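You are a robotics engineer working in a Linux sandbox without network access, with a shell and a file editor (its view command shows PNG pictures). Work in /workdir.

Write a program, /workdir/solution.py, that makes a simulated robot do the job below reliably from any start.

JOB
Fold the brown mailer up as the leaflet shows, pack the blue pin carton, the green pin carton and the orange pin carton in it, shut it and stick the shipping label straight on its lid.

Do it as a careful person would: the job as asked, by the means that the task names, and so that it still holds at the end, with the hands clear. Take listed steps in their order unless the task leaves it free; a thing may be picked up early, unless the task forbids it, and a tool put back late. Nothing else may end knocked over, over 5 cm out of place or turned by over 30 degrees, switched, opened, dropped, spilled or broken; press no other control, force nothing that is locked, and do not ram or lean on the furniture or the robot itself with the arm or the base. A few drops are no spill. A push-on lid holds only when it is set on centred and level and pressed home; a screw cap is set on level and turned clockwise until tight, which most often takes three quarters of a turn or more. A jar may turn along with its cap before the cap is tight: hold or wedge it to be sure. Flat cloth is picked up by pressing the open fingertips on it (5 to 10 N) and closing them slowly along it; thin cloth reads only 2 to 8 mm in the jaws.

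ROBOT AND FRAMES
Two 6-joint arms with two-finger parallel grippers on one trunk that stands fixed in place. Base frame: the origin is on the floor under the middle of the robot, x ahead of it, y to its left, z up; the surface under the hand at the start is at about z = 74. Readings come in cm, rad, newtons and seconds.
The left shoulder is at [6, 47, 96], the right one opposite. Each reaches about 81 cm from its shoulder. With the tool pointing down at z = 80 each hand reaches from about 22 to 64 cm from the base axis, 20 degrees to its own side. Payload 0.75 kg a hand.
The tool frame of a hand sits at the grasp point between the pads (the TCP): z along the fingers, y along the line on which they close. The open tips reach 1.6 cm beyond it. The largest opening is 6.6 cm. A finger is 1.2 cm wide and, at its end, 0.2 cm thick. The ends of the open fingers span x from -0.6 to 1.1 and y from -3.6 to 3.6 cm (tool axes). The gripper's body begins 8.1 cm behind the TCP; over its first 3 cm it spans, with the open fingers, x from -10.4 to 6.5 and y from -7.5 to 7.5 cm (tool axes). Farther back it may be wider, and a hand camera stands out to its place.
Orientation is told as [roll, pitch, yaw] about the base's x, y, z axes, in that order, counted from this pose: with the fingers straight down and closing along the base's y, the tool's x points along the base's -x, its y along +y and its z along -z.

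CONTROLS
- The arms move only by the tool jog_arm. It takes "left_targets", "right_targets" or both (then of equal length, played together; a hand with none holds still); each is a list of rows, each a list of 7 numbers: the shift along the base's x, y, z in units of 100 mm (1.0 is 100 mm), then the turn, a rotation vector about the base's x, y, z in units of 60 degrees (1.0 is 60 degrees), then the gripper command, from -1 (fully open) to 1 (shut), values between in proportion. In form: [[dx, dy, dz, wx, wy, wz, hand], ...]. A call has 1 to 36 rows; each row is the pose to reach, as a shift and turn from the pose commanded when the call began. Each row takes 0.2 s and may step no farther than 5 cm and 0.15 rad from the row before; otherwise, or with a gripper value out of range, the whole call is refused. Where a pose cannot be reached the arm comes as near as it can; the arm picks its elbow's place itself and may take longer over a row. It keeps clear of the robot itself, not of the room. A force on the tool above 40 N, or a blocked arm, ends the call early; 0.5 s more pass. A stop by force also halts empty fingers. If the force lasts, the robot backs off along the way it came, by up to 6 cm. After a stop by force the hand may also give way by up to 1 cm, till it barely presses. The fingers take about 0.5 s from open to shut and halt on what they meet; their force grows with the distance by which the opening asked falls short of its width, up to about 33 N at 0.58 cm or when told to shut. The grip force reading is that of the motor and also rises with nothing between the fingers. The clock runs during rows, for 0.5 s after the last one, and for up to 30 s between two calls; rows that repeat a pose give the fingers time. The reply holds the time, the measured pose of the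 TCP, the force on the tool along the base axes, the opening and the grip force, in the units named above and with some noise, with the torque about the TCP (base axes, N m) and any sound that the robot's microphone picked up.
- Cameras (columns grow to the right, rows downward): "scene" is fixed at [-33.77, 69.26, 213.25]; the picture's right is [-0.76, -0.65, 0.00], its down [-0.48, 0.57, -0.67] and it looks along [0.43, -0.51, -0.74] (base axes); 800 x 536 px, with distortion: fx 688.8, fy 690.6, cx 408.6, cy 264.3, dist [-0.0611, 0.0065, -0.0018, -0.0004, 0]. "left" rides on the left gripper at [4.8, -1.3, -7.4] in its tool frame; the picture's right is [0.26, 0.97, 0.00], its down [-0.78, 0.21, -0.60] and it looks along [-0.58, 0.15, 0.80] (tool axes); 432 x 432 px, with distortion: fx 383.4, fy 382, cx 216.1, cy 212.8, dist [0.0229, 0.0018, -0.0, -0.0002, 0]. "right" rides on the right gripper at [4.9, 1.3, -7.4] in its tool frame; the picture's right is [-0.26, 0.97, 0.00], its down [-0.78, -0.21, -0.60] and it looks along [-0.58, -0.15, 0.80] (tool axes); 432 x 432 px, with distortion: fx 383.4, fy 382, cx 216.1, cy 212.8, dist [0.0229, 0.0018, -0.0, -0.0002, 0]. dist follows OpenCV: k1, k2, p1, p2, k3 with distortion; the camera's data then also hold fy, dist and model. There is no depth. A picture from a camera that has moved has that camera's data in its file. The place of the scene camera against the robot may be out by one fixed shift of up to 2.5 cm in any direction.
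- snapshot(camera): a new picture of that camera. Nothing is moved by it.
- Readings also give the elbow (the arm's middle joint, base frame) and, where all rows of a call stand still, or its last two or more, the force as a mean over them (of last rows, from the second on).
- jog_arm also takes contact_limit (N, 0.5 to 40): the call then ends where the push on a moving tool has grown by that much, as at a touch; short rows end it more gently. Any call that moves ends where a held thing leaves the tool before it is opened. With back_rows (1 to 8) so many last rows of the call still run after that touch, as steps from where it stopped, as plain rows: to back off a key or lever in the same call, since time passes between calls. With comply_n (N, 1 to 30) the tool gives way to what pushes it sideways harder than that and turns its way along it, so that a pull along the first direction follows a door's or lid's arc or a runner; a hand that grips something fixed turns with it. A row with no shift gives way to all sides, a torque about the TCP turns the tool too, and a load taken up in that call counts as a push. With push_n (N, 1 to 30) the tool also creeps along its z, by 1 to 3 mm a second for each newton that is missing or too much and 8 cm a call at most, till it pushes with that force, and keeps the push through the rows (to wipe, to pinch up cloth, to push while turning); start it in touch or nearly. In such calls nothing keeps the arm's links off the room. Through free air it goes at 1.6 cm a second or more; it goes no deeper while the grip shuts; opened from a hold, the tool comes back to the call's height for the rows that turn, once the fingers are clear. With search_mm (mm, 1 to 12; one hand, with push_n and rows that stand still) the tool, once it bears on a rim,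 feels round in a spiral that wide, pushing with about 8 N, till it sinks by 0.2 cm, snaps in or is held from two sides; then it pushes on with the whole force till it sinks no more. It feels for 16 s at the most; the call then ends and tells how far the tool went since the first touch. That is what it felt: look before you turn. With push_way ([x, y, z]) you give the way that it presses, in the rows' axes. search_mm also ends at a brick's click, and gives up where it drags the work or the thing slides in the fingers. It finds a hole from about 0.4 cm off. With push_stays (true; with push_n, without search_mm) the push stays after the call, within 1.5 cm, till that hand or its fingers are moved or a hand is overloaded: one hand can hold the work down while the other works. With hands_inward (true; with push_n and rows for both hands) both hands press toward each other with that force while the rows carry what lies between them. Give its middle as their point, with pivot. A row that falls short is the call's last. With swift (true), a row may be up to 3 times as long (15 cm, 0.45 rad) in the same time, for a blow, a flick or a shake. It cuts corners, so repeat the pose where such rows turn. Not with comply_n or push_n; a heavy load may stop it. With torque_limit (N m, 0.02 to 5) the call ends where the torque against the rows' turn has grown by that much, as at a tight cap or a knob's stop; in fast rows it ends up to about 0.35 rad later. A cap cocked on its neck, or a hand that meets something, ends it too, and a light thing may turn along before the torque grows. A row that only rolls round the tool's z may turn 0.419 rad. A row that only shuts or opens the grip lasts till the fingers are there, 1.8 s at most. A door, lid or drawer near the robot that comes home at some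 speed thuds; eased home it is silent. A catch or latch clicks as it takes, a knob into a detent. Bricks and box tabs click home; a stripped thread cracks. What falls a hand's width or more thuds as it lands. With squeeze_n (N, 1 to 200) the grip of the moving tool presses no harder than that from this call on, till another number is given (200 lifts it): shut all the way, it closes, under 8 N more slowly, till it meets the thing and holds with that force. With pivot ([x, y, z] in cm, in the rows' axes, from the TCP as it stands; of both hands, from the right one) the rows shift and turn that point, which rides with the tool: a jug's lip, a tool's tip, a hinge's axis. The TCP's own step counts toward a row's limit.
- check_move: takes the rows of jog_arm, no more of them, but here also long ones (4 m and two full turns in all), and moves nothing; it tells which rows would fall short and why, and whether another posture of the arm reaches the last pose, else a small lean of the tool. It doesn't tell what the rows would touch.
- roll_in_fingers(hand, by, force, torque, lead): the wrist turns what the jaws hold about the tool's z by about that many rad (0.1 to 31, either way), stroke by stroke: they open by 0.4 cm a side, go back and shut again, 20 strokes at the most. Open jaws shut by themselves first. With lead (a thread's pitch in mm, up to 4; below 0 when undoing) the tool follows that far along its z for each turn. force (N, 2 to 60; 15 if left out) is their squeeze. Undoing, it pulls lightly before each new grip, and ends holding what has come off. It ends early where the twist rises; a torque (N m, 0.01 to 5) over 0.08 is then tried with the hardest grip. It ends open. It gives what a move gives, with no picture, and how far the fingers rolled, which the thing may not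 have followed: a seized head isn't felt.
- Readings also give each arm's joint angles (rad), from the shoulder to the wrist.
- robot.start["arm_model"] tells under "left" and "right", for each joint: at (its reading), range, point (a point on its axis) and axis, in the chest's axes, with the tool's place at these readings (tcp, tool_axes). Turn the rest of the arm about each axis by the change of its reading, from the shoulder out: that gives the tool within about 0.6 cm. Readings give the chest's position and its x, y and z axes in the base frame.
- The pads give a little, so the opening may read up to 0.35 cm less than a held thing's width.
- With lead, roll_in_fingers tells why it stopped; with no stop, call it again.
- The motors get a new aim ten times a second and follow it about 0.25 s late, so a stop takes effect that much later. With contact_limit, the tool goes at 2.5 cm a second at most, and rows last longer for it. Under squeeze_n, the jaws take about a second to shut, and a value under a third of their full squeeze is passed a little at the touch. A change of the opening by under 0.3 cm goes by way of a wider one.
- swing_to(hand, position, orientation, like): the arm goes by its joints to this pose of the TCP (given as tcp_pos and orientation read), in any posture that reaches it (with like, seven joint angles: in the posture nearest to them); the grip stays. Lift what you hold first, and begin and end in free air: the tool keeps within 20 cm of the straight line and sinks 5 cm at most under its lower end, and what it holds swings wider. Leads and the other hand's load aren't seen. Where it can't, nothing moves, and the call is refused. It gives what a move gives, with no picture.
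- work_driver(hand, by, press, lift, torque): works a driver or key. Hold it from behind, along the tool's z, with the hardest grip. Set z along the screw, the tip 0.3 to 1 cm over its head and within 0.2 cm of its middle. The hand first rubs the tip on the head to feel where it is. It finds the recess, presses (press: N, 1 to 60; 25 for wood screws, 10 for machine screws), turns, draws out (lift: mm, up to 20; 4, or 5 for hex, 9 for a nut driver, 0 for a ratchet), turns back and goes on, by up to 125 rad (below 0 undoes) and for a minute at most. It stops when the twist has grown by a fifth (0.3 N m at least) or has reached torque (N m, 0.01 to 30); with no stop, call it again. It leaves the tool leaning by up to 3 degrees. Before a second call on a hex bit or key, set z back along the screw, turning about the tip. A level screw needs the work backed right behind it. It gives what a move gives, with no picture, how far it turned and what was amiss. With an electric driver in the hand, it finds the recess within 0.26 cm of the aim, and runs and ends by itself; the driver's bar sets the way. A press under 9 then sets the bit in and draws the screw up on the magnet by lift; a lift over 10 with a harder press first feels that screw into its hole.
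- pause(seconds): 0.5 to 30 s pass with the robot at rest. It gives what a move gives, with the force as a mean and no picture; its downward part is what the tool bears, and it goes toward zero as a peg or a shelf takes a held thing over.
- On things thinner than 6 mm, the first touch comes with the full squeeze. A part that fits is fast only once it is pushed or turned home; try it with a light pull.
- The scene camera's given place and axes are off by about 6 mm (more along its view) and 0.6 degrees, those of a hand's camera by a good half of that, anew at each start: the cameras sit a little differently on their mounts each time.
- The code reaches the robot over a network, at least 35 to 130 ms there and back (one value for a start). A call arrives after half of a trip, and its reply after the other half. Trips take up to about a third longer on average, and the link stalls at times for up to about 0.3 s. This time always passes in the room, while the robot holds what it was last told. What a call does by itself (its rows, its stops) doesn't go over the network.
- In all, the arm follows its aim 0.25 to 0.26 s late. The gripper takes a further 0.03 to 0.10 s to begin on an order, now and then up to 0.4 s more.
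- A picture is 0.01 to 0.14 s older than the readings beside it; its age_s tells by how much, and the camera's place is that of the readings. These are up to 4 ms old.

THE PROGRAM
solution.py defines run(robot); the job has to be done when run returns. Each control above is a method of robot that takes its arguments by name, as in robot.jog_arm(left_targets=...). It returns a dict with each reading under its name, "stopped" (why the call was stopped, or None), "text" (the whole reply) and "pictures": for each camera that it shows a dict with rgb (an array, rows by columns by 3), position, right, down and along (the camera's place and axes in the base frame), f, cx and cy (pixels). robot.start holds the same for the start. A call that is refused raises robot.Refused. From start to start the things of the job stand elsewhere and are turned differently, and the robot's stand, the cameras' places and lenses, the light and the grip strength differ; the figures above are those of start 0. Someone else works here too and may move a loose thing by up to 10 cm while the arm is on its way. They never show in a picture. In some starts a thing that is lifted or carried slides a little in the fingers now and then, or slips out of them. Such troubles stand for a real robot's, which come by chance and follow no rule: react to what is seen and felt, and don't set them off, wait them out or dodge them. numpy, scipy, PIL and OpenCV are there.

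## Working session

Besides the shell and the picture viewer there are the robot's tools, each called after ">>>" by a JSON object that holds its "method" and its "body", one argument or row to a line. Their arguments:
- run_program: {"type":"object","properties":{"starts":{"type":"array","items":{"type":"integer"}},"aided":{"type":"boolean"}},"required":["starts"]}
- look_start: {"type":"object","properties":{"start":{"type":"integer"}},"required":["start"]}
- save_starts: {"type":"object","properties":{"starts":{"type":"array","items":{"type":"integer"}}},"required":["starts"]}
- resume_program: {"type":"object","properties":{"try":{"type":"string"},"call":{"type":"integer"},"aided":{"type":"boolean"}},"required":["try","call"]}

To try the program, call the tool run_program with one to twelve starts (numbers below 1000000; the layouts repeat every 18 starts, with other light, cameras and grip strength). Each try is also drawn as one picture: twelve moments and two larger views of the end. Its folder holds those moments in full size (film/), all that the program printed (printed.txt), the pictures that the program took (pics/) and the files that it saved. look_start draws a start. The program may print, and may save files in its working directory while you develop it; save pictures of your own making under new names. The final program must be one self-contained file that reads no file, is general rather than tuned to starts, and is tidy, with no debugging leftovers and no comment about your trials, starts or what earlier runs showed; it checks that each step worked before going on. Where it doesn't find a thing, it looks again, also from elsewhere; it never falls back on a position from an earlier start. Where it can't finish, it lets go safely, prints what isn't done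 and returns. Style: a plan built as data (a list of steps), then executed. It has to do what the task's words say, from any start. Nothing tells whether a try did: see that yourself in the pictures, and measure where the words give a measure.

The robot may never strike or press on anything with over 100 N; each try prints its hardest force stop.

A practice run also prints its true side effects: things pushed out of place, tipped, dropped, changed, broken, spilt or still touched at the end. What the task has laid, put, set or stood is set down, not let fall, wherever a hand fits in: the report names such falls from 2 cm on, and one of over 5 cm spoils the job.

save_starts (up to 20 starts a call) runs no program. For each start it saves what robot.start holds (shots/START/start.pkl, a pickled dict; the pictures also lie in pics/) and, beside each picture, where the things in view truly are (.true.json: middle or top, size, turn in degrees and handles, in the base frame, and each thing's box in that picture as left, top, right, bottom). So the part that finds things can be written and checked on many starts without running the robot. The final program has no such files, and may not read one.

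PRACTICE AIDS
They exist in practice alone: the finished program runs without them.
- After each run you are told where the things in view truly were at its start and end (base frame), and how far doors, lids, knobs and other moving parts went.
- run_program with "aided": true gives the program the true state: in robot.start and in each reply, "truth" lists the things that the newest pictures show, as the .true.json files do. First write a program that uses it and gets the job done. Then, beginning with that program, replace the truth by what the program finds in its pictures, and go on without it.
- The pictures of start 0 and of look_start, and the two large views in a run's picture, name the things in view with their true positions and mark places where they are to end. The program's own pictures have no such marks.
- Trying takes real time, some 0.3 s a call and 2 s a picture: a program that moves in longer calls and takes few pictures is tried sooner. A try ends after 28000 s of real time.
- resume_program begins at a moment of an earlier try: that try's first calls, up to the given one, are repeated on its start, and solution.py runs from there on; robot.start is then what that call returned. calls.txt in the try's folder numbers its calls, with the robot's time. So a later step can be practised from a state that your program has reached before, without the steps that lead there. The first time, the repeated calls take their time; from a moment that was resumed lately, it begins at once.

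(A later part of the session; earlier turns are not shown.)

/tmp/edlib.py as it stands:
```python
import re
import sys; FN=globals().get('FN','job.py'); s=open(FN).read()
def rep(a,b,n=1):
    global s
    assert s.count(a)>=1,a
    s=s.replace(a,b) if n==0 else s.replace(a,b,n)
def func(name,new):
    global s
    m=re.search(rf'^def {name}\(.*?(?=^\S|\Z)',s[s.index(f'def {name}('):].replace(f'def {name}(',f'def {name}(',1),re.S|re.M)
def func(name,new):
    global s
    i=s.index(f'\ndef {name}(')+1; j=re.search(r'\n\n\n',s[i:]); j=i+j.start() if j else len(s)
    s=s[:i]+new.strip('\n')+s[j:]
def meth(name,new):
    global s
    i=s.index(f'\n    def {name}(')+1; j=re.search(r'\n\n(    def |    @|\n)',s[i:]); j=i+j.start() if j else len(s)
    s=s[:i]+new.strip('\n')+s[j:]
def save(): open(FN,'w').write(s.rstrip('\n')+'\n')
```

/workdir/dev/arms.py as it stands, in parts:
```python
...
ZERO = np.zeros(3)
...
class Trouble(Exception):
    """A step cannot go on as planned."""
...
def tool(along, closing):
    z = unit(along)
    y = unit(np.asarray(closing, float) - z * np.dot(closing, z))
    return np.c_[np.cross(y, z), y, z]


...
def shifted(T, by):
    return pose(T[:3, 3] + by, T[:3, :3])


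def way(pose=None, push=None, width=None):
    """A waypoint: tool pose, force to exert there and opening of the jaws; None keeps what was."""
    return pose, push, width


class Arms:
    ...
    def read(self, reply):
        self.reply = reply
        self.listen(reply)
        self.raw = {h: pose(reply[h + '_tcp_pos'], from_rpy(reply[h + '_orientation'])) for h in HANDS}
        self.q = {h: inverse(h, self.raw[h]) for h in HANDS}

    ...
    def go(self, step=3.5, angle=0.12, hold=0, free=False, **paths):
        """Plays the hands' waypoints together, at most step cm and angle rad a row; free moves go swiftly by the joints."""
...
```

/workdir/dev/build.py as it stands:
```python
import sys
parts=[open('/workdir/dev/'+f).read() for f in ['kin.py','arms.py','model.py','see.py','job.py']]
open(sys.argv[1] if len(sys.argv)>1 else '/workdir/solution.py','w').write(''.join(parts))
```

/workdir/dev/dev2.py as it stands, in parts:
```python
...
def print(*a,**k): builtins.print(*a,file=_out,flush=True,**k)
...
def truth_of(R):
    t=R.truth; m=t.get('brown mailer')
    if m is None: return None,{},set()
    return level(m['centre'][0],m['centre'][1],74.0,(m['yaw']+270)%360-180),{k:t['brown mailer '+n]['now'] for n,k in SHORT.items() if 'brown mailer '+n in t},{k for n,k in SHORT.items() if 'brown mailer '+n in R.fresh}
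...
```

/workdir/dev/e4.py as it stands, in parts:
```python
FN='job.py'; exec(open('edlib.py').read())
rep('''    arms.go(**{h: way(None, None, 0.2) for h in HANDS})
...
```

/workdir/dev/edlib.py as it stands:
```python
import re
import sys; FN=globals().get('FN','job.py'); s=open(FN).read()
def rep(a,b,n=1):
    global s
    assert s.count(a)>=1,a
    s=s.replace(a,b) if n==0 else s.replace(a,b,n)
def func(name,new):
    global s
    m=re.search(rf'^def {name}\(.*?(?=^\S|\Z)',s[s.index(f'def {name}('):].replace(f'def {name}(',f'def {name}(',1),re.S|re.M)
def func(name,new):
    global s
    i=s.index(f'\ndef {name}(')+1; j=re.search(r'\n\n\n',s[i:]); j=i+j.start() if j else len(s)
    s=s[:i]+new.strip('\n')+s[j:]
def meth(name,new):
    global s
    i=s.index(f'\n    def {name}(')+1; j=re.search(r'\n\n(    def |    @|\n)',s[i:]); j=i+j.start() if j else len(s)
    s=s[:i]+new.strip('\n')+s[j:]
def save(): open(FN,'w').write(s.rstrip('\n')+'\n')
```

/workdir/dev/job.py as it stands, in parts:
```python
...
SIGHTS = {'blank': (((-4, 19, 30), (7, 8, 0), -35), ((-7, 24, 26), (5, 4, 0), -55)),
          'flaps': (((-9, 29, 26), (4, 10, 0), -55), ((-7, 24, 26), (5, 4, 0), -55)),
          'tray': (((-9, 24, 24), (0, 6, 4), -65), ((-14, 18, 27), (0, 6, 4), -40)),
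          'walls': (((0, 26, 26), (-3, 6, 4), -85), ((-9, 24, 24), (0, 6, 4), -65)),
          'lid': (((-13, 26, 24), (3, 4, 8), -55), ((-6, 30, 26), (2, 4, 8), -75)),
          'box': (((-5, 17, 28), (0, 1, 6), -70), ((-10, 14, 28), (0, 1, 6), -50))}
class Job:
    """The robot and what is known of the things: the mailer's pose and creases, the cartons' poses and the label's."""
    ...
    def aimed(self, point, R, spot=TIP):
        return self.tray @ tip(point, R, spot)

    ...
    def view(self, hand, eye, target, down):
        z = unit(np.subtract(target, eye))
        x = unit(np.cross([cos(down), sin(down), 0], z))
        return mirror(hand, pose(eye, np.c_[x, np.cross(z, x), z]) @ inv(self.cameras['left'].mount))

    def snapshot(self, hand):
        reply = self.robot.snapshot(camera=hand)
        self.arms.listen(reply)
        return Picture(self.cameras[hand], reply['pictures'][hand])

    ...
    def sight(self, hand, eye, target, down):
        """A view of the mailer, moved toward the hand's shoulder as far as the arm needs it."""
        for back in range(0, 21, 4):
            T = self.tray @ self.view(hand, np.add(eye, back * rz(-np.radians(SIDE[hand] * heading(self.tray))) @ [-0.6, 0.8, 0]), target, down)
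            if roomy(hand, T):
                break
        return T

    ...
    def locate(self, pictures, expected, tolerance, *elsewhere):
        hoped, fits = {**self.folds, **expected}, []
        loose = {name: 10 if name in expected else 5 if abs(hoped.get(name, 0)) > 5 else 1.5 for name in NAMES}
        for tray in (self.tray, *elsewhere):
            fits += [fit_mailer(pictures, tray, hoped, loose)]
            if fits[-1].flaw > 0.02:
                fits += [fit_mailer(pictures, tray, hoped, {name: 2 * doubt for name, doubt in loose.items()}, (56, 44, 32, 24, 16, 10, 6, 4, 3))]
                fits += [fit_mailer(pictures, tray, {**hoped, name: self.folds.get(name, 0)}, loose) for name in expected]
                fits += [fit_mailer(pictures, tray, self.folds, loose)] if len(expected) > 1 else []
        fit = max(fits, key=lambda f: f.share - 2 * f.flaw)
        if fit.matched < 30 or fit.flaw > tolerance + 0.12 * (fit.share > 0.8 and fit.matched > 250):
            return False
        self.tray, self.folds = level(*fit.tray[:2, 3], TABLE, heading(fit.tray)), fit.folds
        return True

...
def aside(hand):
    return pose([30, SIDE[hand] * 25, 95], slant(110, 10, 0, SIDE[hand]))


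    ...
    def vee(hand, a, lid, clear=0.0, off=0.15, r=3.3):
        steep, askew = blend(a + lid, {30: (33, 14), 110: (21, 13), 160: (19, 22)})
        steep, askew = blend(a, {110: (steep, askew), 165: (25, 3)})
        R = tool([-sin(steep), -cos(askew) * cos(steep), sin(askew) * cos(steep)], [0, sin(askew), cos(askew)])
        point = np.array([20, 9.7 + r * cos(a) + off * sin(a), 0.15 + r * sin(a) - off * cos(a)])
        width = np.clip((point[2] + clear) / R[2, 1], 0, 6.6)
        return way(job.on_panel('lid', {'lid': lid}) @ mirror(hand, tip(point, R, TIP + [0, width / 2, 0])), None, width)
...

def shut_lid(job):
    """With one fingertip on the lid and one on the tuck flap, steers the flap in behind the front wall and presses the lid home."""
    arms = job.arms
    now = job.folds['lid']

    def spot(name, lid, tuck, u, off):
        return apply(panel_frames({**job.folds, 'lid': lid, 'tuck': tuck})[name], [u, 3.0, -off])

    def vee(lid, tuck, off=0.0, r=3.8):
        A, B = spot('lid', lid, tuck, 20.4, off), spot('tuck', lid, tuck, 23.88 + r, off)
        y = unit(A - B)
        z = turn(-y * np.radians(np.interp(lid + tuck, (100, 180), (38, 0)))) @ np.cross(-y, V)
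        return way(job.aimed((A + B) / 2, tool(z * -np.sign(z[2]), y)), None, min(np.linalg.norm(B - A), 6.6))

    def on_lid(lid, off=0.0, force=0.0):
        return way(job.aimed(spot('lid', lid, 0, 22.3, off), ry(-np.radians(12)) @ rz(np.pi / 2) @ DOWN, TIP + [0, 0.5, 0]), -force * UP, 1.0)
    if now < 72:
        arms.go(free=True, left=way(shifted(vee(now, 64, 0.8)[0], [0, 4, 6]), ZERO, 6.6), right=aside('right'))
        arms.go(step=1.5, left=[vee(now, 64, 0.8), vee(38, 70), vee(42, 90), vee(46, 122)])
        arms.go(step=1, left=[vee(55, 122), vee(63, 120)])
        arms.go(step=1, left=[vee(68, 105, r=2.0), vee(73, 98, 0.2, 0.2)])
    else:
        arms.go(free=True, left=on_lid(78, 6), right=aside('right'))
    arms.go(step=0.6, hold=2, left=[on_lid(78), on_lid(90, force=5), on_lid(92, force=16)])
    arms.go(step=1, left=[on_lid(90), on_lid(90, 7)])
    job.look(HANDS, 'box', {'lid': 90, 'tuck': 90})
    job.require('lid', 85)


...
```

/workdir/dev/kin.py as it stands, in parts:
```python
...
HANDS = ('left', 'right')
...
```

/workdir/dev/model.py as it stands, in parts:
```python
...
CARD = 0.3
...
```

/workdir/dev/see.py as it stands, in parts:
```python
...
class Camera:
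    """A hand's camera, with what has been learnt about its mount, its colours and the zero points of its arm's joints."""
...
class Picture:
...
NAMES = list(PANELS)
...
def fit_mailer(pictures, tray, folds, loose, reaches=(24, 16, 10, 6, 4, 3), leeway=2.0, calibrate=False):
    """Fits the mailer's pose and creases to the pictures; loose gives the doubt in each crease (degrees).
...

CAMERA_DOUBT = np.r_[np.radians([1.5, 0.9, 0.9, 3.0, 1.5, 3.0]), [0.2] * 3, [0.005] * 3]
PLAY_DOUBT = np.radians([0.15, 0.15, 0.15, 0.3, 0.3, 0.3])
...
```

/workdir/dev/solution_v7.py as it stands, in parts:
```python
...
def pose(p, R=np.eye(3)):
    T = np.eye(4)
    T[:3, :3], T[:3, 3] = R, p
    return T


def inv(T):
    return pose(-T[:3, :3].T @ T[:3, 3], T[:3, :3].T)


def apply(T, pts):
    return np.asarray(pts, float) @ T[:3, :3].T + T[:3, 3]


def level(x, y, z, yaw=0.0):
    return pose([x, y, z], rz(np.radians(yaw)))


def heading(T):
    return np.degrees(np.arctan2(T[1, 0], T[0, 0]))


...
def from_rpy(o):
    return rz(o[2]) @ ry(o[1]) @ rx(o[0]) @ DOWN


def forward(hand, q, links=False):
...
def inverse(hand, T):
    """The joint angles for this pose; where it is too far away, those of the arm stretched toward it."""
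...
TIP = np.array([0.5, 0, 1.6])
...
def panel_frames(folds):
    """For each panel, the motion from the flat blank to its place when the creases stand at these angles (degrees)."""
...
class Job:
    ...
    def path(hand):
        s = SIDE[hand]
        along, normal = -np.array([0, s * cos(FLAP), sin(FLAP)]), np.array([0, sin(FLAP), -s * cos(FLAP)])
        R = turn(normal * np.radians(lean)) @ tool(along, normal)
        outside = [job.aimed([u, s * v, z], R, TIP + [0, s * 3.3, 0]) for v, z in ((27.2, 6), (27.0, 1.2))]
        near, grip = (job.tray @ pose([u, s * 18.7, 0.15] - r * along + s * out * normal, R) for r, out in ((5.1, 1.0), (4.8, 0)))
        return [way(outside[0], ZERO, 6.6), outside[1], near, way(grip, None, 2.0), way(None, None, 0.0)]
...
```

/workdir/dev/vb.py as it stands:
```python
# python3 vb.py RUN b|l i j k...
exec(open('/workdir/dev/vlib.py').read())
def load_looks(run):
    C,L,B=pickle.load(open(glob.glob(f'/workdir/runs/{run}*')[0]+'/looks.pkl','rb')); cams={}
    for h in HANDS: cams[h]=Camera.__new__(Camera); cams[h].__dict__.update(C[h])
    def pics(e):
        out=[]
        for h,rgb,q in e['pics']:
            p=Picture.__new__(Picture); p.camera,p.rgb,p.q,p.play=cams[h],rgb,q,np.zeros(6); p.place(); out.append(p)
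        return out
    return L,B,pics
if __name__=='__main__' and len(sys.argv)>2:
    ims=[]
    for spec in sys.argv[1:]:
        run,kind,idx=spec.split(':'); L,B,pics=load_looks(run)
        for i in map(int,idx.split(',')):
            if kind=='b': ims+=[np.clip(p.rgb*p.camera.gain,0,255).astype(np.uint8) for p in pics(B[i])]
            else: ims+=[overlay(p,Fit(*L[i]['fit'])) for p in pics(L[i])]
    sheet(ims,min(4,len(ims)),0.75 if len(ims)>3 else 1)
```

>>> {"method": "run_program", "body": {
  "starts": [69],
  "aided": true
}}

```text
start 69: the program ran to its end; ended at 654 s after 385 calls; force stops 0; side effects: none; picture: runs/100_start69/film.png
truly, at the start (base frame, cm): brown mailer middle [35.0, -14.2, 74.1], turned -119.0 degrees; blue pin carton middle [50.6, 16.9, 74.8], turned -21.0 degrees; brown mailer inside top [35.4, -14.4, 74.3], turned -119.0 degrees; green pin carton middle [37.8, 30.5, 74.8], turned -2.0 degrees; orange pin carton middle [42.0, 37.0, 74.8], turned -170.0 degrees; shipping label middle [37.1, -48.0, 81.5], turned -118.0 degrees; brown mailer left front ear middle [33.4, 1.7, 74.1], turned to -0.0 degrees (shut 90.0, open 0.0); brown mailer left inner wall middle [45.9, 5.4, 74.1], turned to 0.0 degrees (shut 90.0, open 0.0); brown mailer left wall top middle [44.0, 2.0, 74.1], turned to 0.0 degrees (shut 90.0, open 0.0); brown mailer left outer wall middle [42.1, -1.5, 74.1], turned to -0.0 degrees (shut 90.0, open 0.0); brown mailer front wall middle [26.9, -9.7, 74.1], turned to -0.0 degrees (shut 90.0, open 0.0); brown mailer right front ear middle [20.7, -21.1, 74.1], turned to -0.0 degrees (shut 90.0, open 0.0); brown mailer right outer wall middle [27.9, -26.8, 74.1], turned to -0.0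 degrees (shut 90.0, open 0.0); brown mailer back wall middle [43.1, -18.7, 74.1], turned to -0.0 degrees (shut 90.0, open 0.0); brown mailer left back ear middle [49.4, -7.3, 74.1], turned to 0.0 degrees (shut 90.0, open 0.0); brown mailer right wall top middle [26.0, -30.3, 74.1], turned to 0.0 degrees (shut 90.0, open 0.0)
truly, at the end (base frame, cm): shipping label middle [38.6, 2.6, 81.4], turned -93.0 degrees; brown mailer left wall top middle [39.3, 13.3, 81.5], turned to 80.6 degrees (shut 90.0, open 0.0); brown mailer left front ear middle [35.7, 13.5, 77.9], turned to 89.6 degrees (shut 90.0, open 0.0); brown mailer left outer wall middle [39.3, 13.6, 77.8], turned to 89.7 degrees (shut 90.0, open 0.0); brown mailer left inner wall middle [39.3, 12.9, 78.0], turned to 98.8 degrees (shut 90.0, open 0.0); brown mailer left lid wing middle [39.4, 12.1, 78.5], turned to 97.3 degrees (shut 90.0, open 0.0); brown mailer right wall top middle [37.5, -7.7, 81.5], turned to 80.5 degrees (shut 90.0, open 0.0); brown mailer right front ear middle [34.0, -7.4, 77.9], turned to 89.6 degrees (shut 90.0, open 0.0); brown mailer right outer wall middle [37.5, -8.0, 77.8], turned to 89.7 degrees (shut 90.0, open 0.0); brown mailer right inner wall middle [37.6, -7.3, 78.0], turned to 98.9 degrees (shut 90.0, open 0.0); brown mailer lid middle [38.5, 2.8, 81.2], turned to 91.7 degrees (shut 90.0, open 0.0); brown mailer front wall middle [32.3, 3.3, 77.7], turned to 83.0 degrees (shut 90.0, open 0.0); brown mailer tuck flap middle [33.1, 3.2, 77.7], turned to 87.8 degrees (shut 90.0, open 0.0); brown mailer back wall middle [44.0, 2.3, 77.8], turned to 90.7 degrees (shut 90.0, open 0.0); label feeder middle [39.4, -49.3, 77.7], turned -119.0 degrees
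truly, parts that move: brown mailer left front ear turns from 90 (shut) to 0 (open) degrees: -0 at the start, -0 to 155.7 on the way, 89.6 at the end; brown mailer left inner wall turns from 90 (shut) to 0 (open) degrees: 0 at the start, -0.1 to 138 on the way, 98.8 at the end; brown mailer left wall top turns from 90 (shut) to 0 (open) degrees: 0 at the start, -3.6 to 91.3 on the way, 80.6 at the end; brown mailer left outer wall turns from 90 (shut) to 0 (open) degrees: -0 at the start, -1.5 to 90.4 on the way, 89.7 at the end; brown mailer front wall turns from 90 (shut) to 0 (open) degrees: -0 at the start, -0.6 to 102.2 on the way, 83 at the end; brown mailer right front ear turns from 90 (shut) to 0 (open) degrees: -0 at the start, -0 to 156.9 on the way, 89.6 at the end; brown mailer right outer wall turns from 90 (shut) to 0 (open) degrees: -0 at the start, -1.4 to 90.4 on the way, 89.7 at the end; brown mailer back wall turns from 90 (shut) to 0 (open) degrees: -0 at the start, -0 to 158.2 on the way, 90.7 at the end
```

```bash
cd /workdir; python3 dev/build.py; cmp solution.py dev/solution_v7.py && echo same; sed -n '/== fold_tuck/,/== bring_label/p' runs/100_start69/out.txt | cut -c1-190; grep -n "^==" runs/100_start69/out.txt | grep "+"
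```

```text
same
== fold_tuck call 311 t 498.7
LOOK 23 [313] l ok=True flaw=0.016 m=175 sh=0.88 e[0.29 0.13] y0.3 Lfe=90-10 Rfe=90-12 Rt=79-5
 .[314] fold_tuck:737 l: e[ 0.1  0.1 -0.3] F[-5.  1. -0.] w5.03 | [38.   2.7] y-1 t0 front~84 back~88 lid=-2 Lo=90 Lt=80 Li=100 Lfe=90 Lbe=90 Ro~90 Rt=79 Ri~100 Rfe~90 Rbe~90
 .[315] fold_tuck:738 l: e[ 0.  -0.  -0.1] F[-4.  3.  0.] w0.2 | [38.   2.7] y-1 t0 front~84 back=88 lid=-2 Lo=90 Lt=80 Li=100 Lfe=90 Lbe=90 Ro~90 Rt~79 Ri~100 Rfe~90 Rbe~90
 .[316] fold_tuck:740 l: e[-0.2 -0.1  0.2] F[ 2. -3.  4.] w0.2 | [38.   2.7] y-1 t0 front=84 back=91 lid=38 tuck=3 Lo=90 Lt=82 Li=98 Lfe=90 Lbe=90 Lw=-5 Ro~90 Rt~79 Ri~100 Rfe~90 Rbe~90
 .[317] fold_tuck:741 l: e[-0.1  0.  -0.3] F[-5.  1.  3.] w0.2 | [38.   2.7] y-1 t0 front~84 back=90 lid=-13 Lo=90 Lt=81 Li=98 Lfe=90 Lbe=90 Ro~90 Rt~79 Ri~100 Rfe~90 Rbe~90
 .[318] fold_tuck:742 l: e[-0.2 -0.1  0.3] F[-4.  1.  4.] w0.2 | [39.   2.6] y-4 t0 front=83 back=89 tuck=112 Lo=90 Lt=81 Li=98 Lfe=90 Lbe=90 Ro~90 Rt~79 Ri~100 Rfe~90 Rbe~90
 .[319] fold_tuck:743 l: e[0.3 0.1 0.2] F[ 2. -1. -1.] w3.99 | [39.   2.6] y-4 t0 front~83 back~89 tuck=56 Lo=90 Lt=81 Li=98 Lfe=90 Lbe=90 Ro~90 Rt=81 Ri~100 Rfe~90 Rbe~90
LOOK 24 [322] lr ok=True flaw=0.019 m=471 sh=0.88 e[0.33 0.12] y0.0 Lfe=90-11 Rfe=90-12 Rt=81-7
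== start_wings call 322 t 522.9
 .[323] start_wings:757 l: e[-0.6 -0.3  0. ] F[-2.  0.  0.] w5.03 r: e[-0.7  0.3 -0.3] F[-3. -2. -1.] w5.03 | [39.   2.6] y-4 t0 front~83 back~89 tuck~56 Lo=90 Lt=81 Li=98 Lfe~90 Lbe=90 Ro=9
 .[324] start_wings:758 l: e[-0.1 -0.1  0. ] F[-3.  2. -0.] w0.2 r: e[-0.3  0.3  0. ] F[-4. -3. -0.] w0.2 | [39.   2.6] y-5 t0 front~83 back~89 tuck~56 Lo=90 Lt=81 Li=98 Lfe~90 Lbe=90 Ro=90 
 .[325] start_wings:760 l: e[-0.   0.1  0.1] F[-2.  4.  0.] w0.2 r: e[-0.  -0.   0.1] F[-0. -5.  0.] w0.2 | [38.8  2.6] y-5 t0 front~83 back~89 tuck~56 Lo=90 Lt=81 Li=98 Lfe~90 Lbe=90 Lw=70 
 .[326] start_wings:761 l: e[ 0.   0.2 -0.1] F[ 4. -3. -1.] w4.48 r: e[-0.2  0.4 -0.2] F[ 3.  3. -1.] w4.49 | [38.8  2.7] y-5 t0 front~83 back~89 tuck~56 Lo=90 Lt=81 Li=98 Lfe~90 Lbe~90 Lw=3
LOOK 25 [329] lr ok=True flaw=0.021 m=410 sh=0.89 e[0.35 0.1 ] y0.7 Lfe=90-11 Lt=81-8 Rfe=90-12 Rt=81-9
== fold_wings call 329 t 534.9
 .[330] fold_wings:779 l: e[ 0.1  0.2 -0. ] F[-3.  0.  1.] w0.41 r: e[-0.2  0.4  0.1] F[-3. -0.  1.] w0.25 | [38.8  2.7] y-5 t0 front~83 back~89 tuck~56 Lo=90 Lt=81 Li=98 Lfe~90 Lbe=90 Lw=33
 .[331] fold_wings:780 l: e[ 0.2  0.4 -0.3] F[ 4.  1. -2.] w2.41 r: e[-0.1 -0.  -0.1] F[ 3. -1. -0.] w2.65 | [38.7  2.8] y-5 t0 front~83 back~89 tuck=56 Lo~90 Lt=81 Li=98 Lfe~90 Lbe=90 Lw=13
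 .[332] fold_wings:781 l: e[ 0.3  0.3 -0.3] F[ 4. -1. -3.] w1.15 r: e[ 0.  -0.1 -0.2] F[ 4.  0. -2.] w1.16 | [38.6  2.7] y-5 t0 front~83 back~89 lid=-2 tuck=56 Lo~90 Lt=81 Li=98 Lfe~90 Lbe=9
 .[333] fold_wings:782 l: e[ 0.2  0.3 -0.2] F[3. 0. 0.] w0.59 r: e[-0.  -0.1 -0.2] F[ 1. -0.  0.] w0.66 | [38.5  2.7] y-5 t0 front~83 back~89 tuck=55 Lo~90 Lt=81 Li=98 Lfe~90 Lbe=90 Lw=172 R
 .[335] fold_wings:785 l: e[0.2 0.2 0. ] F[-4.  2.  2.] w3.58 r: e[-0.3  0.3  0.1] F[-1. -1.  2.] w3.54 | [38.4  2.8] y-5 t0 front~83 back~89 tuck=55 Lo~90 Lt=81 Li~98 Lfe~90 Lbe=90 Lw=115 R
 .[336] fold_wings:789 l: e[0.4 0.2 0.1] F[ 4. -2.  0.] w3.54 r: e[0.3 0.  0.4] F[4. 1. 0.] w3.56 | [38.4  2.8] y-5 t0 front~83 back~89 tuck~55 Lo=90 Lt=81 Li=99 Lfe~90 Lbe=90 Lw=112 Ro=90 R
 .[337] fold_wings:790 l: e[ 0.   0.2 -0.1] F[-1. -1. -2.] w1.54 r: e[-0.2  0.2 -0.2] F[-1.  2. -2.] w1.51 | [38.4  2.8] y-5 t0 front~83 back~89 tuck~55 Lo=90 Lt=81 Li=99 Lfe~90 Lbe=90 Lw=98
LOOK 26 [340] lr ok=True flaw=0.032 m=461 sh=0.93 e[0.35 0.06] y0.5 Lfe=90-12 Lt=81-7 Rfe=90-13 Rt=81-8
== shut_lid call 340 t 557.0
 .[341] shut_lid:813 l: e[-0.   0.4  0.1] F[-5.  1. -0.] w6.59 r: e[-0.3  0.5  0.3] F[ 1. -0. -2.] w6.59 | [38.4  2.8] y-5 t0 front~83 back=91 lid=23 tuck=55 Lo=90 Lt=81 Li=99 Lfe=90 Lbe=90 
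 .[342] shut_lid:814 l: e[-0.7 -0.6  0.4] F[-2. -1.  4.] w3.92 | [38.4  2.8] y-5 t0 front=83 back=91 lid=46 tuck=111 Lo=90 Lt=81 Li=99 Lfe=90 Lbe~90 Lw=98 Ro~90 Rt~81 Ri~99 Rfe~90 Rbe~90 Rw=
 .[343] shut_lid:815 l: e[-0.5 -0.5  0.4] F[-2. -2.  4.] w3.72 | [38.4  2.8] y-5 t0 front=83 back=91 lid=63 tuck=114 Lo=90 Lt=81 Li=99 Lfe=90 Lbe~90 Lw=97 Ro~90 Rt~81 Ri~99 Rfe~90 Rbe~90 Rw=
 .[344] shut_lid:816 l: e[ 0.3 -0.2  0.7] F[-2.  2.  3.] w3.85 | [38.4  2.8] y-5 t0 front=83 back=91 lid=66 tuck=101 Lo=90 Lt=81 Li=99 Lfe=90 Lbe~90 Lw=97 Ro~90 Rt~81 Ri~99 Rfe~90 Rbe~90 Rw=
 .[345] shut_lid:819 l: e[0.  0.1 0.1] F[-2.  2. 20.] w0.98 | [38.4  2.8] y-5 t0 front=83 back=91 lid=91 tuck=88 Lo=90 Lt=81 Li=99 Lfe=90 Lbe=90 Lw=97 Ro~90 Rt~81 Ri~99 Rfe~90 Rbe~90 Rw~97
 .[346] shut_lid:820 l: e[ 0.   0.1 -0.3] F[-1.  0. -2.] w1.04 | [38.4  2.8] y-5 t0 front=83 back=91 lid=91 tuck=88 Lo=90 Lt=81 Li=99 Lfe=90 Lbe=90 Lw=97 Ro~90 Rt~81 Ri~99 Rfe~90 Rbe~90 Rw~9
LOOK 27 [349] lr ok=True flaw=0.002 m=379 sh=0.89 e[0.29 0.16] y0.4 Lfe=90-13 Lt=81-8 Rfe=90-14 Rt=80-10
== bring_label call 349 t 581.4
23:== make_room+ call 44 t 45.5
```

```bash
cd /workdir; cat > solution.py <<'E'
def run(robot):
    s=robot.start
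    print({k:s[k] for k in('clock','left_tcp_pos','left_orientation','left_ft_force','left_grip_width')})
    t={x['name']:x for x in s.get('truth',[])}
    for c in('left','right','scene'):
        t.update({x['name']:x for x in robot.snapshot(camera=c).get('truth',[])})
    print({k[13:]:(v.get('now'),v['centre']) for k,v in t.items() if any(w in k for w in('lid','tuck','front wall','back wall')) or k=='brown mailer'})
E
```

```text
(no output)
```

>>> {"method": "resume_program", "body": {
  "try": "099_start69",
  "call": 337,
  "aided": true
}}

```text
start 69: the program ran to its end; ended at 560 s after 3 calls; force stops 0; side effects: mailer lid is still touched; mailer flap is still touched; picture: runs/101_start69/film.png
truly, at the start (base frame, cm): brown mailer middle [35.0, -14.2, 74.1], turned -119.0 degrees; blue pin carton middle [50.6, 16.9, 74.8], turned -21.0 degrees; brown mailer inside top [35.4, -14.4, 74.3], turned -119.0 degrees; green pin carton middle [37.8, 30.5, 74.8], turned -2.0 degrees; orange pin carton middle [42.0, 37.0, 74.8], turned -170.0 degrees; shipping label middle [37.1, -48.0, 81.5], turned -118.0 degrees; brown mailer left front ear middle [33.4, 1.7, 74.1], turned to -0.0 degrees (shut 90.0, open 0.0); brown mailer left inner wall middle [45.9, 5.4, 74.1], turned to 0.0 degrees (shut 90.0, open 0.0); brown mailer left wall top middle [44.0, 2.0, 74.1], turned to 0.0 degrees (shut 90.0, open 0.0); brown mailer left outer wall middle [42.1, -1.5, 74.1], turned to -0.0 degrees (shut 90.0, open 0.0); brown mailer front wall middle [26.9, -9.7, 74.1], turned to -0.0 degrees (shut 90.0, open 0.0); brown mailer right front ear middle [20.7, -21.1, 74.1], turned to -0.0 degrees (shut 90.0, open 0.0); brown mailer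 right outer wall middle [27.9, -26.8, 74.1], turned to -0.0 degrees (shut 90.0, open 0.0); brown mailer back wall middle [43.1, -18.7, 74.1], turned to -0.0 degrees (shut 90.0, open 0.0); brown mailer left back ear middle [49.4, -7.3, 74.1], turned to 0.0 degrees (shut 90.0, open 0.0); brown mailer right wall top middle [26.0, -30.3, 74.1], turned to 0.0 degrees (shut 90.0, open 0.0)
truly, at the end (base frame, cm): brown mailer middle [38.9, 1.8, 74.1], turned -94.0 degrees; shipping label middle [37.1, -48.0, 81.5], turned -118.0 degrees; brown mailer tuck flap middle [33.0, 2.2, 83.3], turned to 88.3 degrees (shut 90.0, open 0.0); brown mailer lid middle [39.4, 1.7, 83.8], turned to 63.2 degrees (shut 90.0, open 0.0); brown mailer front wall middle [32.8, 2.2, 77.7], turned to 82.9 degrees (shut 90.0, open 0.0); brown mailer right lid wing middle [37.7, -7.5, 81.4], turned to 97.9 degrees (shut 90.0, open 0.0); brown mailer right wall top middle [38.2, -8.7, 81.5], turned to 81.2 degrees (shut 90.0, open 0.0); brown mailer right front ear middle [34.6, -8.5, 77.9], turned to 89.9 degrees (shut 90.0, open 0.0); brown mailer right outer wall middle [38.1, -9.1, 77.8], turned to 89.7 degrees (shut 90.0, open 0.0); label feeder middle [39.4, -49.3, 77.7], turned -118.0 degrees
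truly, parts that move: brown mailer left front ear turns from 90 (shut) to 0 (open) degrees: -0 at the start, -0 to 154.8 on the way, 89.9 at the end; brown mailer left inner wall turns from 90 (shut) to 0 (open) degrees: 0 at the start, -0.1 to 137.6 on the way, 98.2 at the end; brown mailer left wall top turns from 90 (shut) to 0 (open) degrees: 0 at the start, -3.5 to 89.5 on the way, 81.1 at the end; brown mailer left outer wall turns from 90 (shut) to 0 (open) degrees: -0 at the start, -2.5 to 90.4 on the way, 89.7 at the end; brown mailer front wall turns from 90 (shut) to 0 (open) degrees: -0 at the start, -0.4 to 102.4 on the way, 82.9 at the end; brown mailer right front ear turns from 90 (shut) to 0 (open) degrees: -0 at the start, -0 to 157.2 on the way, 89.9 at the end; brown mailer right outer wall turns from 90 (shut) to 0 (open) degrees: -0 at the start, -1.5 to 90.4 on the way, 89.7 at the end; brown mailer back wall turns from 90 (shut) to 0 (open) degrees: -0 at the start, -0 to 158.4 on the way, 91 at the end
{'clock': 559.5, 'left_tcp_pos': [33.66, 3.43, 85.68], 'left_orientation': [0.668, -0.009, -1.592], 'left_ft_force': [-4.0, 2.7, 7.3], 'left_grip_width': 3.99}
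{'': (None, [38.9, 1.8, 74.1]), 'tuck flap': (88.3, [33.0, 2.2, 83.3]), 'lid': (63.2, [39.4, 1.7, 83.8]), 'front wall': (82.9, [32.8, 2.2, 77.7]), 'left lid wing': (97.7, [38.9, 11.1, 81.4]), 'right lid wing': (97.9, [37.7, -7.5, 81.4]), 'back wall': (91.0, [44.4, 1.4, 77.8])}
```

```bash
cd /workdir; python3 dev/build.py
```

```text
(no output)
```

```bash
cd /workdir; cmp solution.py dev/solution_v7.py && echo same; cat > /tmp/a.py <<'E'
import sys,pickle; sys.path.insert(0,'/workdir')
from solution import *
import solution as S, __main__
np.set_printoptions(precision=2,suppress=True)
M=pickle.load(open('/workdir/runs/100_start69/marks.pkl','rb'))
n,da,dj,dc,tr=pickle.loads(M['shut_lid'])
print('offset',np.degrees(da['offset']['left']), dj['tray'][:2,3],heading(dj['tray']),{k:round(v) for k,v in dj['folds'].items() if k in('back','lid','tuck','front')})
raw=pose([33.66, 3.43, 85.68],from_rpy([0.668, -0.009, -1.592]))
at=forward('left',inverse('left',raw)+da['offset']['left'])
tray=level(38.9+.35,1.8+.06,74,-4)
L=inv(tray)@at
for s in(1,-1): print('tip',apply(L,TIP+[0,s*2.0,0]))
def spot(name, lid, tuck, u, off,back=91): return apply(panel_frames({'back':back,'lid': lid, 'tuck': tuck})[name], [u, 3.0, -off])
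for back in(85,88,91,94): print(back,'plan',spot('lid',63,120,20.4,0,back),spot('tuck',63,120,23.88+3.8,0,back))
print('true',spot('lid',63.2,88,20.4,0),spot('lid',63.2,88,23.88,0),spot('tuck',63.2,88.3,23.88+3.8,0),spot('tuck',63.2,88.3,30.4,0))
E
python3 /tmp/a.py; ls runs/101_start69/pics
```

```text
same
offset [-0.37 -0.29  0.49 -0.15 -0.74 -1.17] [38.75  2.86] -4.47026846617905 {'front': 83, 'back': 91, 'lid': 23, 'tuck': 56}
tip [-2.95  1.9  11.67]
tip [-6.09  1.8   9.2 ]
85 plan [ 0.06  3.   11.5 ] [-3.26  3.    9.43]
88 plan [-0.53  3.   11.19] [-3.73  3.    8.95]
91 plan [-1.1   3.   10.86] [-4.18  3.    8.44]
94 plan [-1.65  3.   10.49] [-4.6   3.    7.92]
true [-1.11  3.   10.83] [-4.24  3.   12.35] [-6.2   3.    8.91] [-7.45  3.    6.5 ]
383_left.json
383_left.png
384_right.json
384_right.png
385_scene.json
385_scene.png
```

```bash
cd /workdir; grep -n "class Camera" -A75 dev/see.py | head -120; cat dev/v5.py | head -30; cat runs/099_start69/pics/377_left.json
```

```text
14:class Camera:
15-    """A hand's camera, with what has been learnt about its mount, its colours and the zero points of its arm's joints."""
16-
17-    def __init__(self, hand, start):
18-        self.hand, self.lens = hand, start['pictures'][hand]
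19-        self.mount = inv(pose(start[hand + '_tcp_pos'], from_rpy(start[hand + '_orientation']))) @ self.told(self.lens)
20-        self.error, self.gain, self.open_view = np.zeros(12), np.ones(3, np.float32), 1.0
21-
22-    @staticmethod
23-    def told(data):
24-        return pose(data['position'], Rot.from_matrix(np.c_[data['right'], data['down'], data['along']]).as_matrix())
25-
26-    def balance(self, pictures):
27-        """Takes out the colour cast, going by the table top, and learns where the open fingers hide the view."""
28-        pixels = np.concatenate([p.rgb[::4, ::4].reshape(-1, 3) for p in pictures]).astype(np.float32)
29-        red, green, blue = pixels.T
30-        table = pixels[(green > 55) & (red < 0.8 * green) & (np.abs(blue / (green + 1) - 0.97) < 0.17)]
31-        if len(table) > 500:
32-            self.gain = (np.array([101, 142, 143]) / np.median(table, 0)).astype(np.float32)
33-        bright = np.mean([cv2.blur(p.rgb[..., 1], (3, 3)) * self.gain[1] > 75 for p in pictures], 0) > 0.3
34-        self.open_view = cv2.erode(bright.astype(np.float32), np.ones((5, 5)))
35-
36-
37-class Picture:
38-    def __init__(self, camera, data):
39-        self.camera, self.rgb, self.play = camera, data['rgb'], np.zeros(6)
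40-        self.q = inverse(camera.hand, camera.told(data) @ inv(camera.mount))
41-        self.place()
42-
43-    def place(self):
44-        camera = self.camera
45-        self.tool = forward(camera.hand, self.q + camera.error[:6] + self.play)
46-        self.pose = self.tool @ camera.mount @ pose(camera.error[6:9], turn(camera.error[9:]))
47-
48-    @cached_property
49-    def kinds(self):
50-        """Per pixel, from 0 to 1, how much it looks like each kind of surface; shade is its log brightness."""
51-        smooth = cv2.GaussianBlur(self.rgb.astype(np.float32), (0, 0), 0.8) * self.camera.gain
52-        red, green, blue = np.moveaxis(np.log(smooth + 6), -1, 0)
53-        warm, cool, lit = red - green, blue - green, ramp(np.maximum(red, np.maximum(green, blue)), 3.8, 4.15)
54-        kinds = {'orange': ramp(warm, 0.32, 0.45) * lit,
55-                 'blue': ramp(cool, 0.16, 0.3) * lit,
56-                 'green': ramp(cool, -0.1, -0.2) * ramp(warm, -0.12, -0.28) * lit,
57-                 'card': ramp(warm - cool, 0.06, 0.28) * ramp(warm, 0.45, 0.32) * ramp(warm, -0.12, 0) * lit,
58-                 'table': ramp(warm, -0.1, -0.24) * ramp(np.abs(cool), 0.2, 0.1) * ramp(green, 3.6, 4.0),
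59-                 'white': ramp(np.hypot(warm, cool), 0.22, 0.12) * ramp(green, 4.6, 5.0)}
60-        kinds['lit'] = np.maximum(ramp(green, 4.4, 4.7), np.minimum(sum(kinds.values()), 1))
61-        return {'shade': green, 'seen': np.ones_like(green) * self.camera.open_view, **{k: v * self.camera.open_view for k, v in kinds.items()}}
62-
63-    @cached_property
64-    def card_layers(self):
65-        """Card, plainly something else (the dark arms are neither), and shade."""
66-        return np.dstack([self.kinds['card'], np.maximum(self.kinds['lit'] - self.kinds['card'], 0), self.kinds['shade']])
67-
68-    def project(self, points):
69-        lens, local = self.camera.lens, apply(inv(self.pose), points)
70-        x, y = np.moveaxis(np.clip(local[..., :2] / np.maximum(local[..., 2:], 1e-3), -2, 2), -1, 0)
71-        k1, k2, p1, p2, k3 = lens['dist']
72-        r = x * x + y * y
73-        d = 1 + r * (k1 + r * (k2 + r * k3))
74-        return np.stack([lens['f'] * (x * d + 2 * p1 * x * y + p2 * (r + 2 * x * x)) + lens['cx'],
75-                         lens['fy'] * (y * d + p1 * (r + 2 * y * y) + 2 * p2 * x * y) + lens['cy']], -1)
76-
77-    def normals(self, points, along, outward):
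78-        """The outward normals, in the picture, of edges that run through the points."""
79-        pixels = self.project(points)
80-        tangent = self.project(points + 0.1 * along) - pixels
81-        normals = np.c_[tangent[:, 1], -tangent[:, 0]] / np.linalg.norm(tangent, axis=1)[:, None]
82-        return normals * np.sign((normals * (self.project(points + 0.1 * outward) - pixels)).sum(1))[:, None]
83-
84-    def slope(self, points, normals):
85-        """How many pixels each point's image moves along its normal for each cm that the point moves."""
86-        local = apply(inv(self.pose), points)
87-        inward = -(normals * local[:, :2]).sum(1) / local[:, 2]
88-        return self.camera.lens['f'] / local[:, 2:] * np.c_[normals, inward] @ self.pose[:3, :3].T
89-
# python3 v5.py [-p] RUN[:i,j]...   refits logged looks
exec(open('/workdir/dev/vb.py').read().split("if __name__")[0]); exec(open('/workdir/dev/job.py').read())
ab=lambda k:k if ' ' not in k else k[0].upper()+''.join(w[0] for w in k.split()[1:])
_fit=fit_mailer; FITS=[]
def fit_mailer(*a,**k): FITS.append(_fit(*a,**k)); return FITS[-1]
ims=[]; show='-p' in sys.argv; steps=[a[1:] for a in sys.argv if a[0]=='+']
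for spec in [a for a in sys.argv[1:] if a[0] not in '-+']:
    run,_,idx=spec.partition(':'); L,B,pics=load_looks(run)
    for i in (map(int,idx.split(',')) if idx else range(len(L))):
        e=L[i]
        if steps and not any(s in e['step'] for s in steps): continue
        P=pics(e); job=Job.__new__(Job); job.tray,job.folds=e['prior'][0],dict(e['prior'][1]); FITS.clear(); t=time.time()
        ok=job.locate(P,e["expected"],0.06); fit=max(FITS,key=lambda f:f.share-2*f.flaw); Bt,f,fresh=e['true']
        o=f'{run} {i} {e["step"]} n={len(FITS)} {time.time()-t:.1f}s ok={ok} flaw={fit.flaw:.3f} m={fit.matched} sh={fit.share:.2f}'
        if Bt is None: print(o,' '.join(f'{ab(k)}={v:.0f}' for k,v in fit.folds.items() if abs(v)>4))
        else: print(o,fit.tray[:2,3]-Bt[:2,3],f'y{heading(fit.tray)-heading(Bt):.1f}',' '.join(f'{ab(k)}={f[k]:.0f}{fit.folds[k]-f[k]:+.0f}({fit.spread[k]:.1f})' for k in sorted(fresh) if abs(fit.folds[k]-f[k])>4 or k in('front','back') and f[k]>5))
        if show: ims+=[overlay(p,fit) for p in P]
if show: sheet(ims,min(3,len(ims)),1.25 if len(ims)<4 else 1)
{"position": [26.08, 27.8, 98.35], "right": [0.8321, 0.5544, 0.0144], "down": [0.2723, -0.431, 0.8603], "along": [0.4832, -0.7119, -0.5096], "f": 383.4, "cx": 216.1, "cy": 212.8, "fy": 382.0, "dist": [0.0229, 0.0018, -0.0, -0.0002, 0], "model": "radial", "age_s": 0.114}
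```

```bash
cd /workdir; cat > /tmp/b.py <<'E'
import sys,pickle,json; sys.path.insert(0,'/workdir')
from solution import *
import solution as S
from PIL import Image
np.set_printoptions(precision=2,suppress=True,linewidth=200)
M=pickle.load(open('/workdir/runs/100_start69/marks.pkl','rb'))
n,da,dj,dc,tr=pickle.loads(M['start_wings'])
cams={}
for h in HANDS: c=cams[h]=Camera.__new__(Camera); c.__dict__.update(dc[h]); c.open_view=c.open_view.astype(np.float32)
def pic(name):
    d=json.load(open(f'/workdir/runs/099_start69/pics/{name}.json')); d['rgb']=np.array(Image.open(f'/workdir/runs/099_start69/pics/{name}.png').convert('RGB'))
    return Picture(cams[name.split('_')[1]],d)
job=Job.__new__(Job); job.cameras=cams; job.tray=level(39.2,1.9,74,-4); job.folds=dict(dj['folds'])
F=[]; _f=S.fit_mailer
def fm(*a,**k): F.append(_f(*a,**k)); return F[-1]
S.fit_mailer=fm
for names,exp,sight in((('358_left','359_right'),{'tuck':54,'lid':5},'lid'),(('365_left','366_right'),{h+' wing':33 for h in HANDS},'lid'),(('377_left','378_right'),{'lid':22,**{h+' wing':94 for h in HANDS}},'lid'),(('387_left','388_right'),{'lid':90,'tuck':90},'box')):
    P=[pic(x) for x in names]; F.clear()
    for p in P:
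        T=forward(p.camera.hand,p.q+da['offset'][p.camera.hand]); V_=job.view(p.camera.hand,*SIGHTS[sight][0]); tr_=T@inv(V_)
        print('   implied aim error',p.camera.hand,(T-job.sight(p.camera.hand,*SIGHTS[sight][0]))[:3,3])
    ok=job.locate(P,exp,0.06)
    for f in F: print('  ',f.tray[:2,3],round(heading(f.tray),1),f'flaw {f.flaw:.3f} sh {f.share:.2f} m {f.matched}',{k:round(v) for k,v in f.folds.items() if k in('back','lid','tuck','front','left wing','right wing')})
    print(names,ok,job.tray[:2,3])
E
python3 /tmp/b.py
```

```text
   implied aim error left [-3.19 -0.44  0.28]
   implied aim error right [ 0.24 -0.08  0.1 ]
   [39.12  2.26] -2.8 flaw 0.018 sh 0.88 m 452 {'front': 82, 'back': 90, 'lid': 3, 'tuck': 53, 'left wing': 0, 'right wing': 0}
('358_left', '359_right') True [39.12  2.26]
   implied aim error left [-0.23 -0.6   0.14]
   implied aim error right [-0.04  0.21  0.23]
   [38.74  2.15] -1.6 flaw 0.020 sh 0.89 m 405 {'front': 82, 'back': 90, 'lid': 3, 'tuck': 54, 'left wing': 32, 'right wing': 33}
('365_left', '366_right') True [38.74  2.15]
   implied aim error left [-0.27 -0.5   0.31]
   implied aim error right [0.03 0.05 0.06]
   [38.47  2.07] -1.3 flaw 0.028 sh 0.93 m 469 {'front': 83, 'back': 91, 'lid': 24, 'tuck': 55, 'left wing': 98, 'right wing': 97}
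   [38.47  2.06] -1.3 flaw 0.028 sh 0.94 m 474 {'front': 83, 'back': 91, 'lid': 24, 'tuck': 55, 'left wing': 98, 'right wing': 97}
   [38.51  2.05] -1.3 flaw 0.223 sh 0.47 m 217 {'front': 83, 'back': 92, 'lid': 1, 'tuck': 54, 'left wing': 94, 'right wing': 95}
   [38.47  2.06] -1.3 flaw 0.046 sh 0.86 m 434 {'front': 83, 'back': 91, 'lid': 24, 'tuck': 55, 'left wing': 30, 'right wing': 97}
   [38.47  2.07] -1.3 flaw 0.045 sh 0.90 m 439 {'front': 83, 'back': 91, 'lid': 24, 'tuck': 55, 'left wing': 98, 'right wing': 31}
   [38.54  2.07] -1.3 flaw 0.360 sh 0.49 m 219 {'front': 83, 'back': 88, 'lid': 3, 'tuck': 54, 'left wing': 32, 'right wing': 33}
('377_left', '378_right') True [38.47  2.06]
   implied aim error left [-0.18 -0.43 -0.03]
   implied aim error right [-0.   -0.09  0.35]
   [39.17  1.95] -3.5 flaw 0.488 sh 0.54 m 229 {'front': 83, 'back': 91, 'lid': 81, 'tuck': 90, 'left wing': 98, 'right wing': 96}
   [39.15  1.96] -3.6 flaw 0.487 sh 0.54 m 228 {'front': 83, 'back': 90, 'lid': 81, 'tuck': 90, 'left wing': 97, 'right wing': 96}
   [39.19  1.97] -3.6 flaw 0.426 sh 0.46 m 157 {'front': 83, 'back': 90, 'lid': 29, 'tuck': 93, 'left wing': 99, 'right wing': 97}
   [39.16  1.94] -3.5 flaw 0.427 sh 0.49 m 212 {'front': 83, 'back': 90, 'lid': 81, 'tuck': 58, 'left wing': 98, 'right wing': 96}
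   [39.19  1.96] -3.6 flaw 0.380 sh 0.49 m 155 {'front': 83, 'back': 91, 'lid': 29, 'tuck': 55, 'left wing': 98, 'right wing': 97}
('387_left', '388_right') False [38.47  2.06]
```

```bash
cd /workdir/dev; cat > /tmp/e5.py <<'E'
FN='job.py'
exec(open('edlib.py').read())
rep('''def shut_lid(job):
''','''def tuck_clearance(job, lid):
    """How far the tuck flap's edge stands behind the top of the front wall, as the right hand sees it; None if it is not plain."""
    picture, loose = job.snapshot('right'), {name: 10 if name in ('lid', 'tuck') else 2 for name in NAMES}
    fit = best_fit([fit_mailer([picture], job.tray, {**job.folds, 'lid': lid, 'tuck': tuck}, loose) for tuck in (85, 100, 115)])
    if fit.share < 0.55 or fit.flaw > 0.1:
        return None
    frames = panel_frames(fit.folds)
    return apply(frames['tuck'], [30.4, 0, 0])[0] - apply(frames['front'], [-12.95, 0, CARD])[0]


def shut_lid(job):
''')
rep('''        fit = max(fits, key=lambda f: f.share - 2 * f.flaw)
''','''        fit = best_fit(fits)
''')
rep('''    def vee(lid, tuck, off=0.0, r=3.8):
        A, B =''','''    def vee(lid, tuck, off=0.0, r=3.8, lead=0.0):
        A, B =''')
rep('''job.aimed((A + B) / 2, tool(z * -np.sign(z[2]), y))''','''job.aimed((A + B) / 2 + lead * U, tool(z * -np.sign(z[2]), y))''')
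rep('''    if now < 72:
        arms.go(free=True, left=way(shifted(vee(now, 64, 0.8)[0], [0, 4, 6]), ZERO, 6.6), right=aside('right'))
        arms.go(step=1.5, left=[vee(now, 64, 0.8), vee(38, 70), vee(42, 90), vee(46, 122)])
        arms.go(step=1, left=[vee(55, 122), vee(63, 120)])
        arms.go(step=1, left=[vee(68, 105, r=2.0), vee(73, 98, 0.2, 0.2)])
''','''
    def short(lid, wanted):
        clearance = tuck_clearance(job, lid)
        return 0.0 if clearance is None else max(wanted - clearance, 0.0)
    if now < 72:
        arms.go(free=True, left=way(shifted(vee(now, 64, 0.8)[0], [0, 4, 6]), ZERO, 6.6), right=job.sight('right', *SIGHTS['lid'][0]))
        arms.go(step=1.5, left=[vee(now, 64, 0.8), vee(38, 70), vee(42, 90), vee(46, 122)])
        lead = min(short(46, 1.7), 1.8)
        arms.go(step=1, left=[vee(46, 122, lead=lead), vee(55, 122, lead=lead), vee(63, 120, lead=lead)])
        if short(63, 0.2):
            arms.go(step=1.5, left=[vee(50, 110), vee(42, 90), vee(34, 64, 0.8)])
            raise Trouble('the tuck flap has missed the tray')
        arms.go(step=1, left=[vee(68, 105, r=2.0, lead=lead / 2), vee(73, 98, 0.2, 0.2, lead / 2)])
''')
save()
FN='see.py'
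exec(open('edlib.py').read())
rep('''CAMERA_DOUBT = np.r_''','''def best_fit(fits):
    return max(fits, key=lambda fit: fit.share - 2 * fit.flaw)


CAMERA_DOUBT = np.r_''')
save()
E
python3 /tmp/e5.py
cat > extra_tuck.py <<'E'

_tc=tuck_clearance
def tuck_clearance(job,lid):
    FITS.clear(); c=_tc(job,lid); B,f,fresh=truth_of(job.robot); fit=best_fit(FITS); t=None
    if B is not None: fr=panel_frames(f); t=apply(fr['tuck'],[30.4,0,0])[0]-apply(fr['front'],[-12.95,0,CARD])[0]
    print('TUCK',lid,'seen',c and round(c,2),'true',t and round(t,2),(f.get('lid'),f.get('tuck')),[(round(x.folds['lid']),round(x.folds['tuck']),round(x.share,2),round(x.flaw,3),x.matched) for x in FITS],fit.tray[:2,3]-job.tray[:2,3]); return c
E
cat > /tmp/c.py <<'E'
import sys,pickle,os; sys.path.insert(0,'/workdir')
from solution import *
M=pickle.load(open('/workdir/runs/100_start69/marks.pkl','rb'))
n,da,dj,dc,tr=pickle.loads(M['shut_lid'])
old=pickle.loads(M['fold_wings'])[2]['tray']; new=level(38.74,2.15,74,-1.6)
for h in HANDS:
    D=new@inv(old); da['aim'][h]=D@da['aim'][h]; da['command'][h]=D@da['command'][h]
dj['tray']=level(38.47,2.06,74,-1.3); dj['folds'].update(lid=24,tuck=55)
os.makedirs('/workdir/runs/900_fake',exist_ok=True)
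pickle.dump({'shut_lid':pickle.dumps((332,da,dj,dc,tr))},open('/workdir/runs/900_fake/marks.pkl','wb'))
open('/workdir/runs/900_fake/calls.txt','w').write(''); open('/workdir/runs/900_fake/out.txt','w').write('== shut_lid call 332 t 550.6\n')
E
python3 /tmp/c.py; python3 mk2.py retry + extra_tuck.py % bring_label @ 900_fake:shut_lid; python3 -c "import ast;ast.parse(open('/workdir/solution.py').read())"
```

```text
try 900_fake call 332 t 550.6
```

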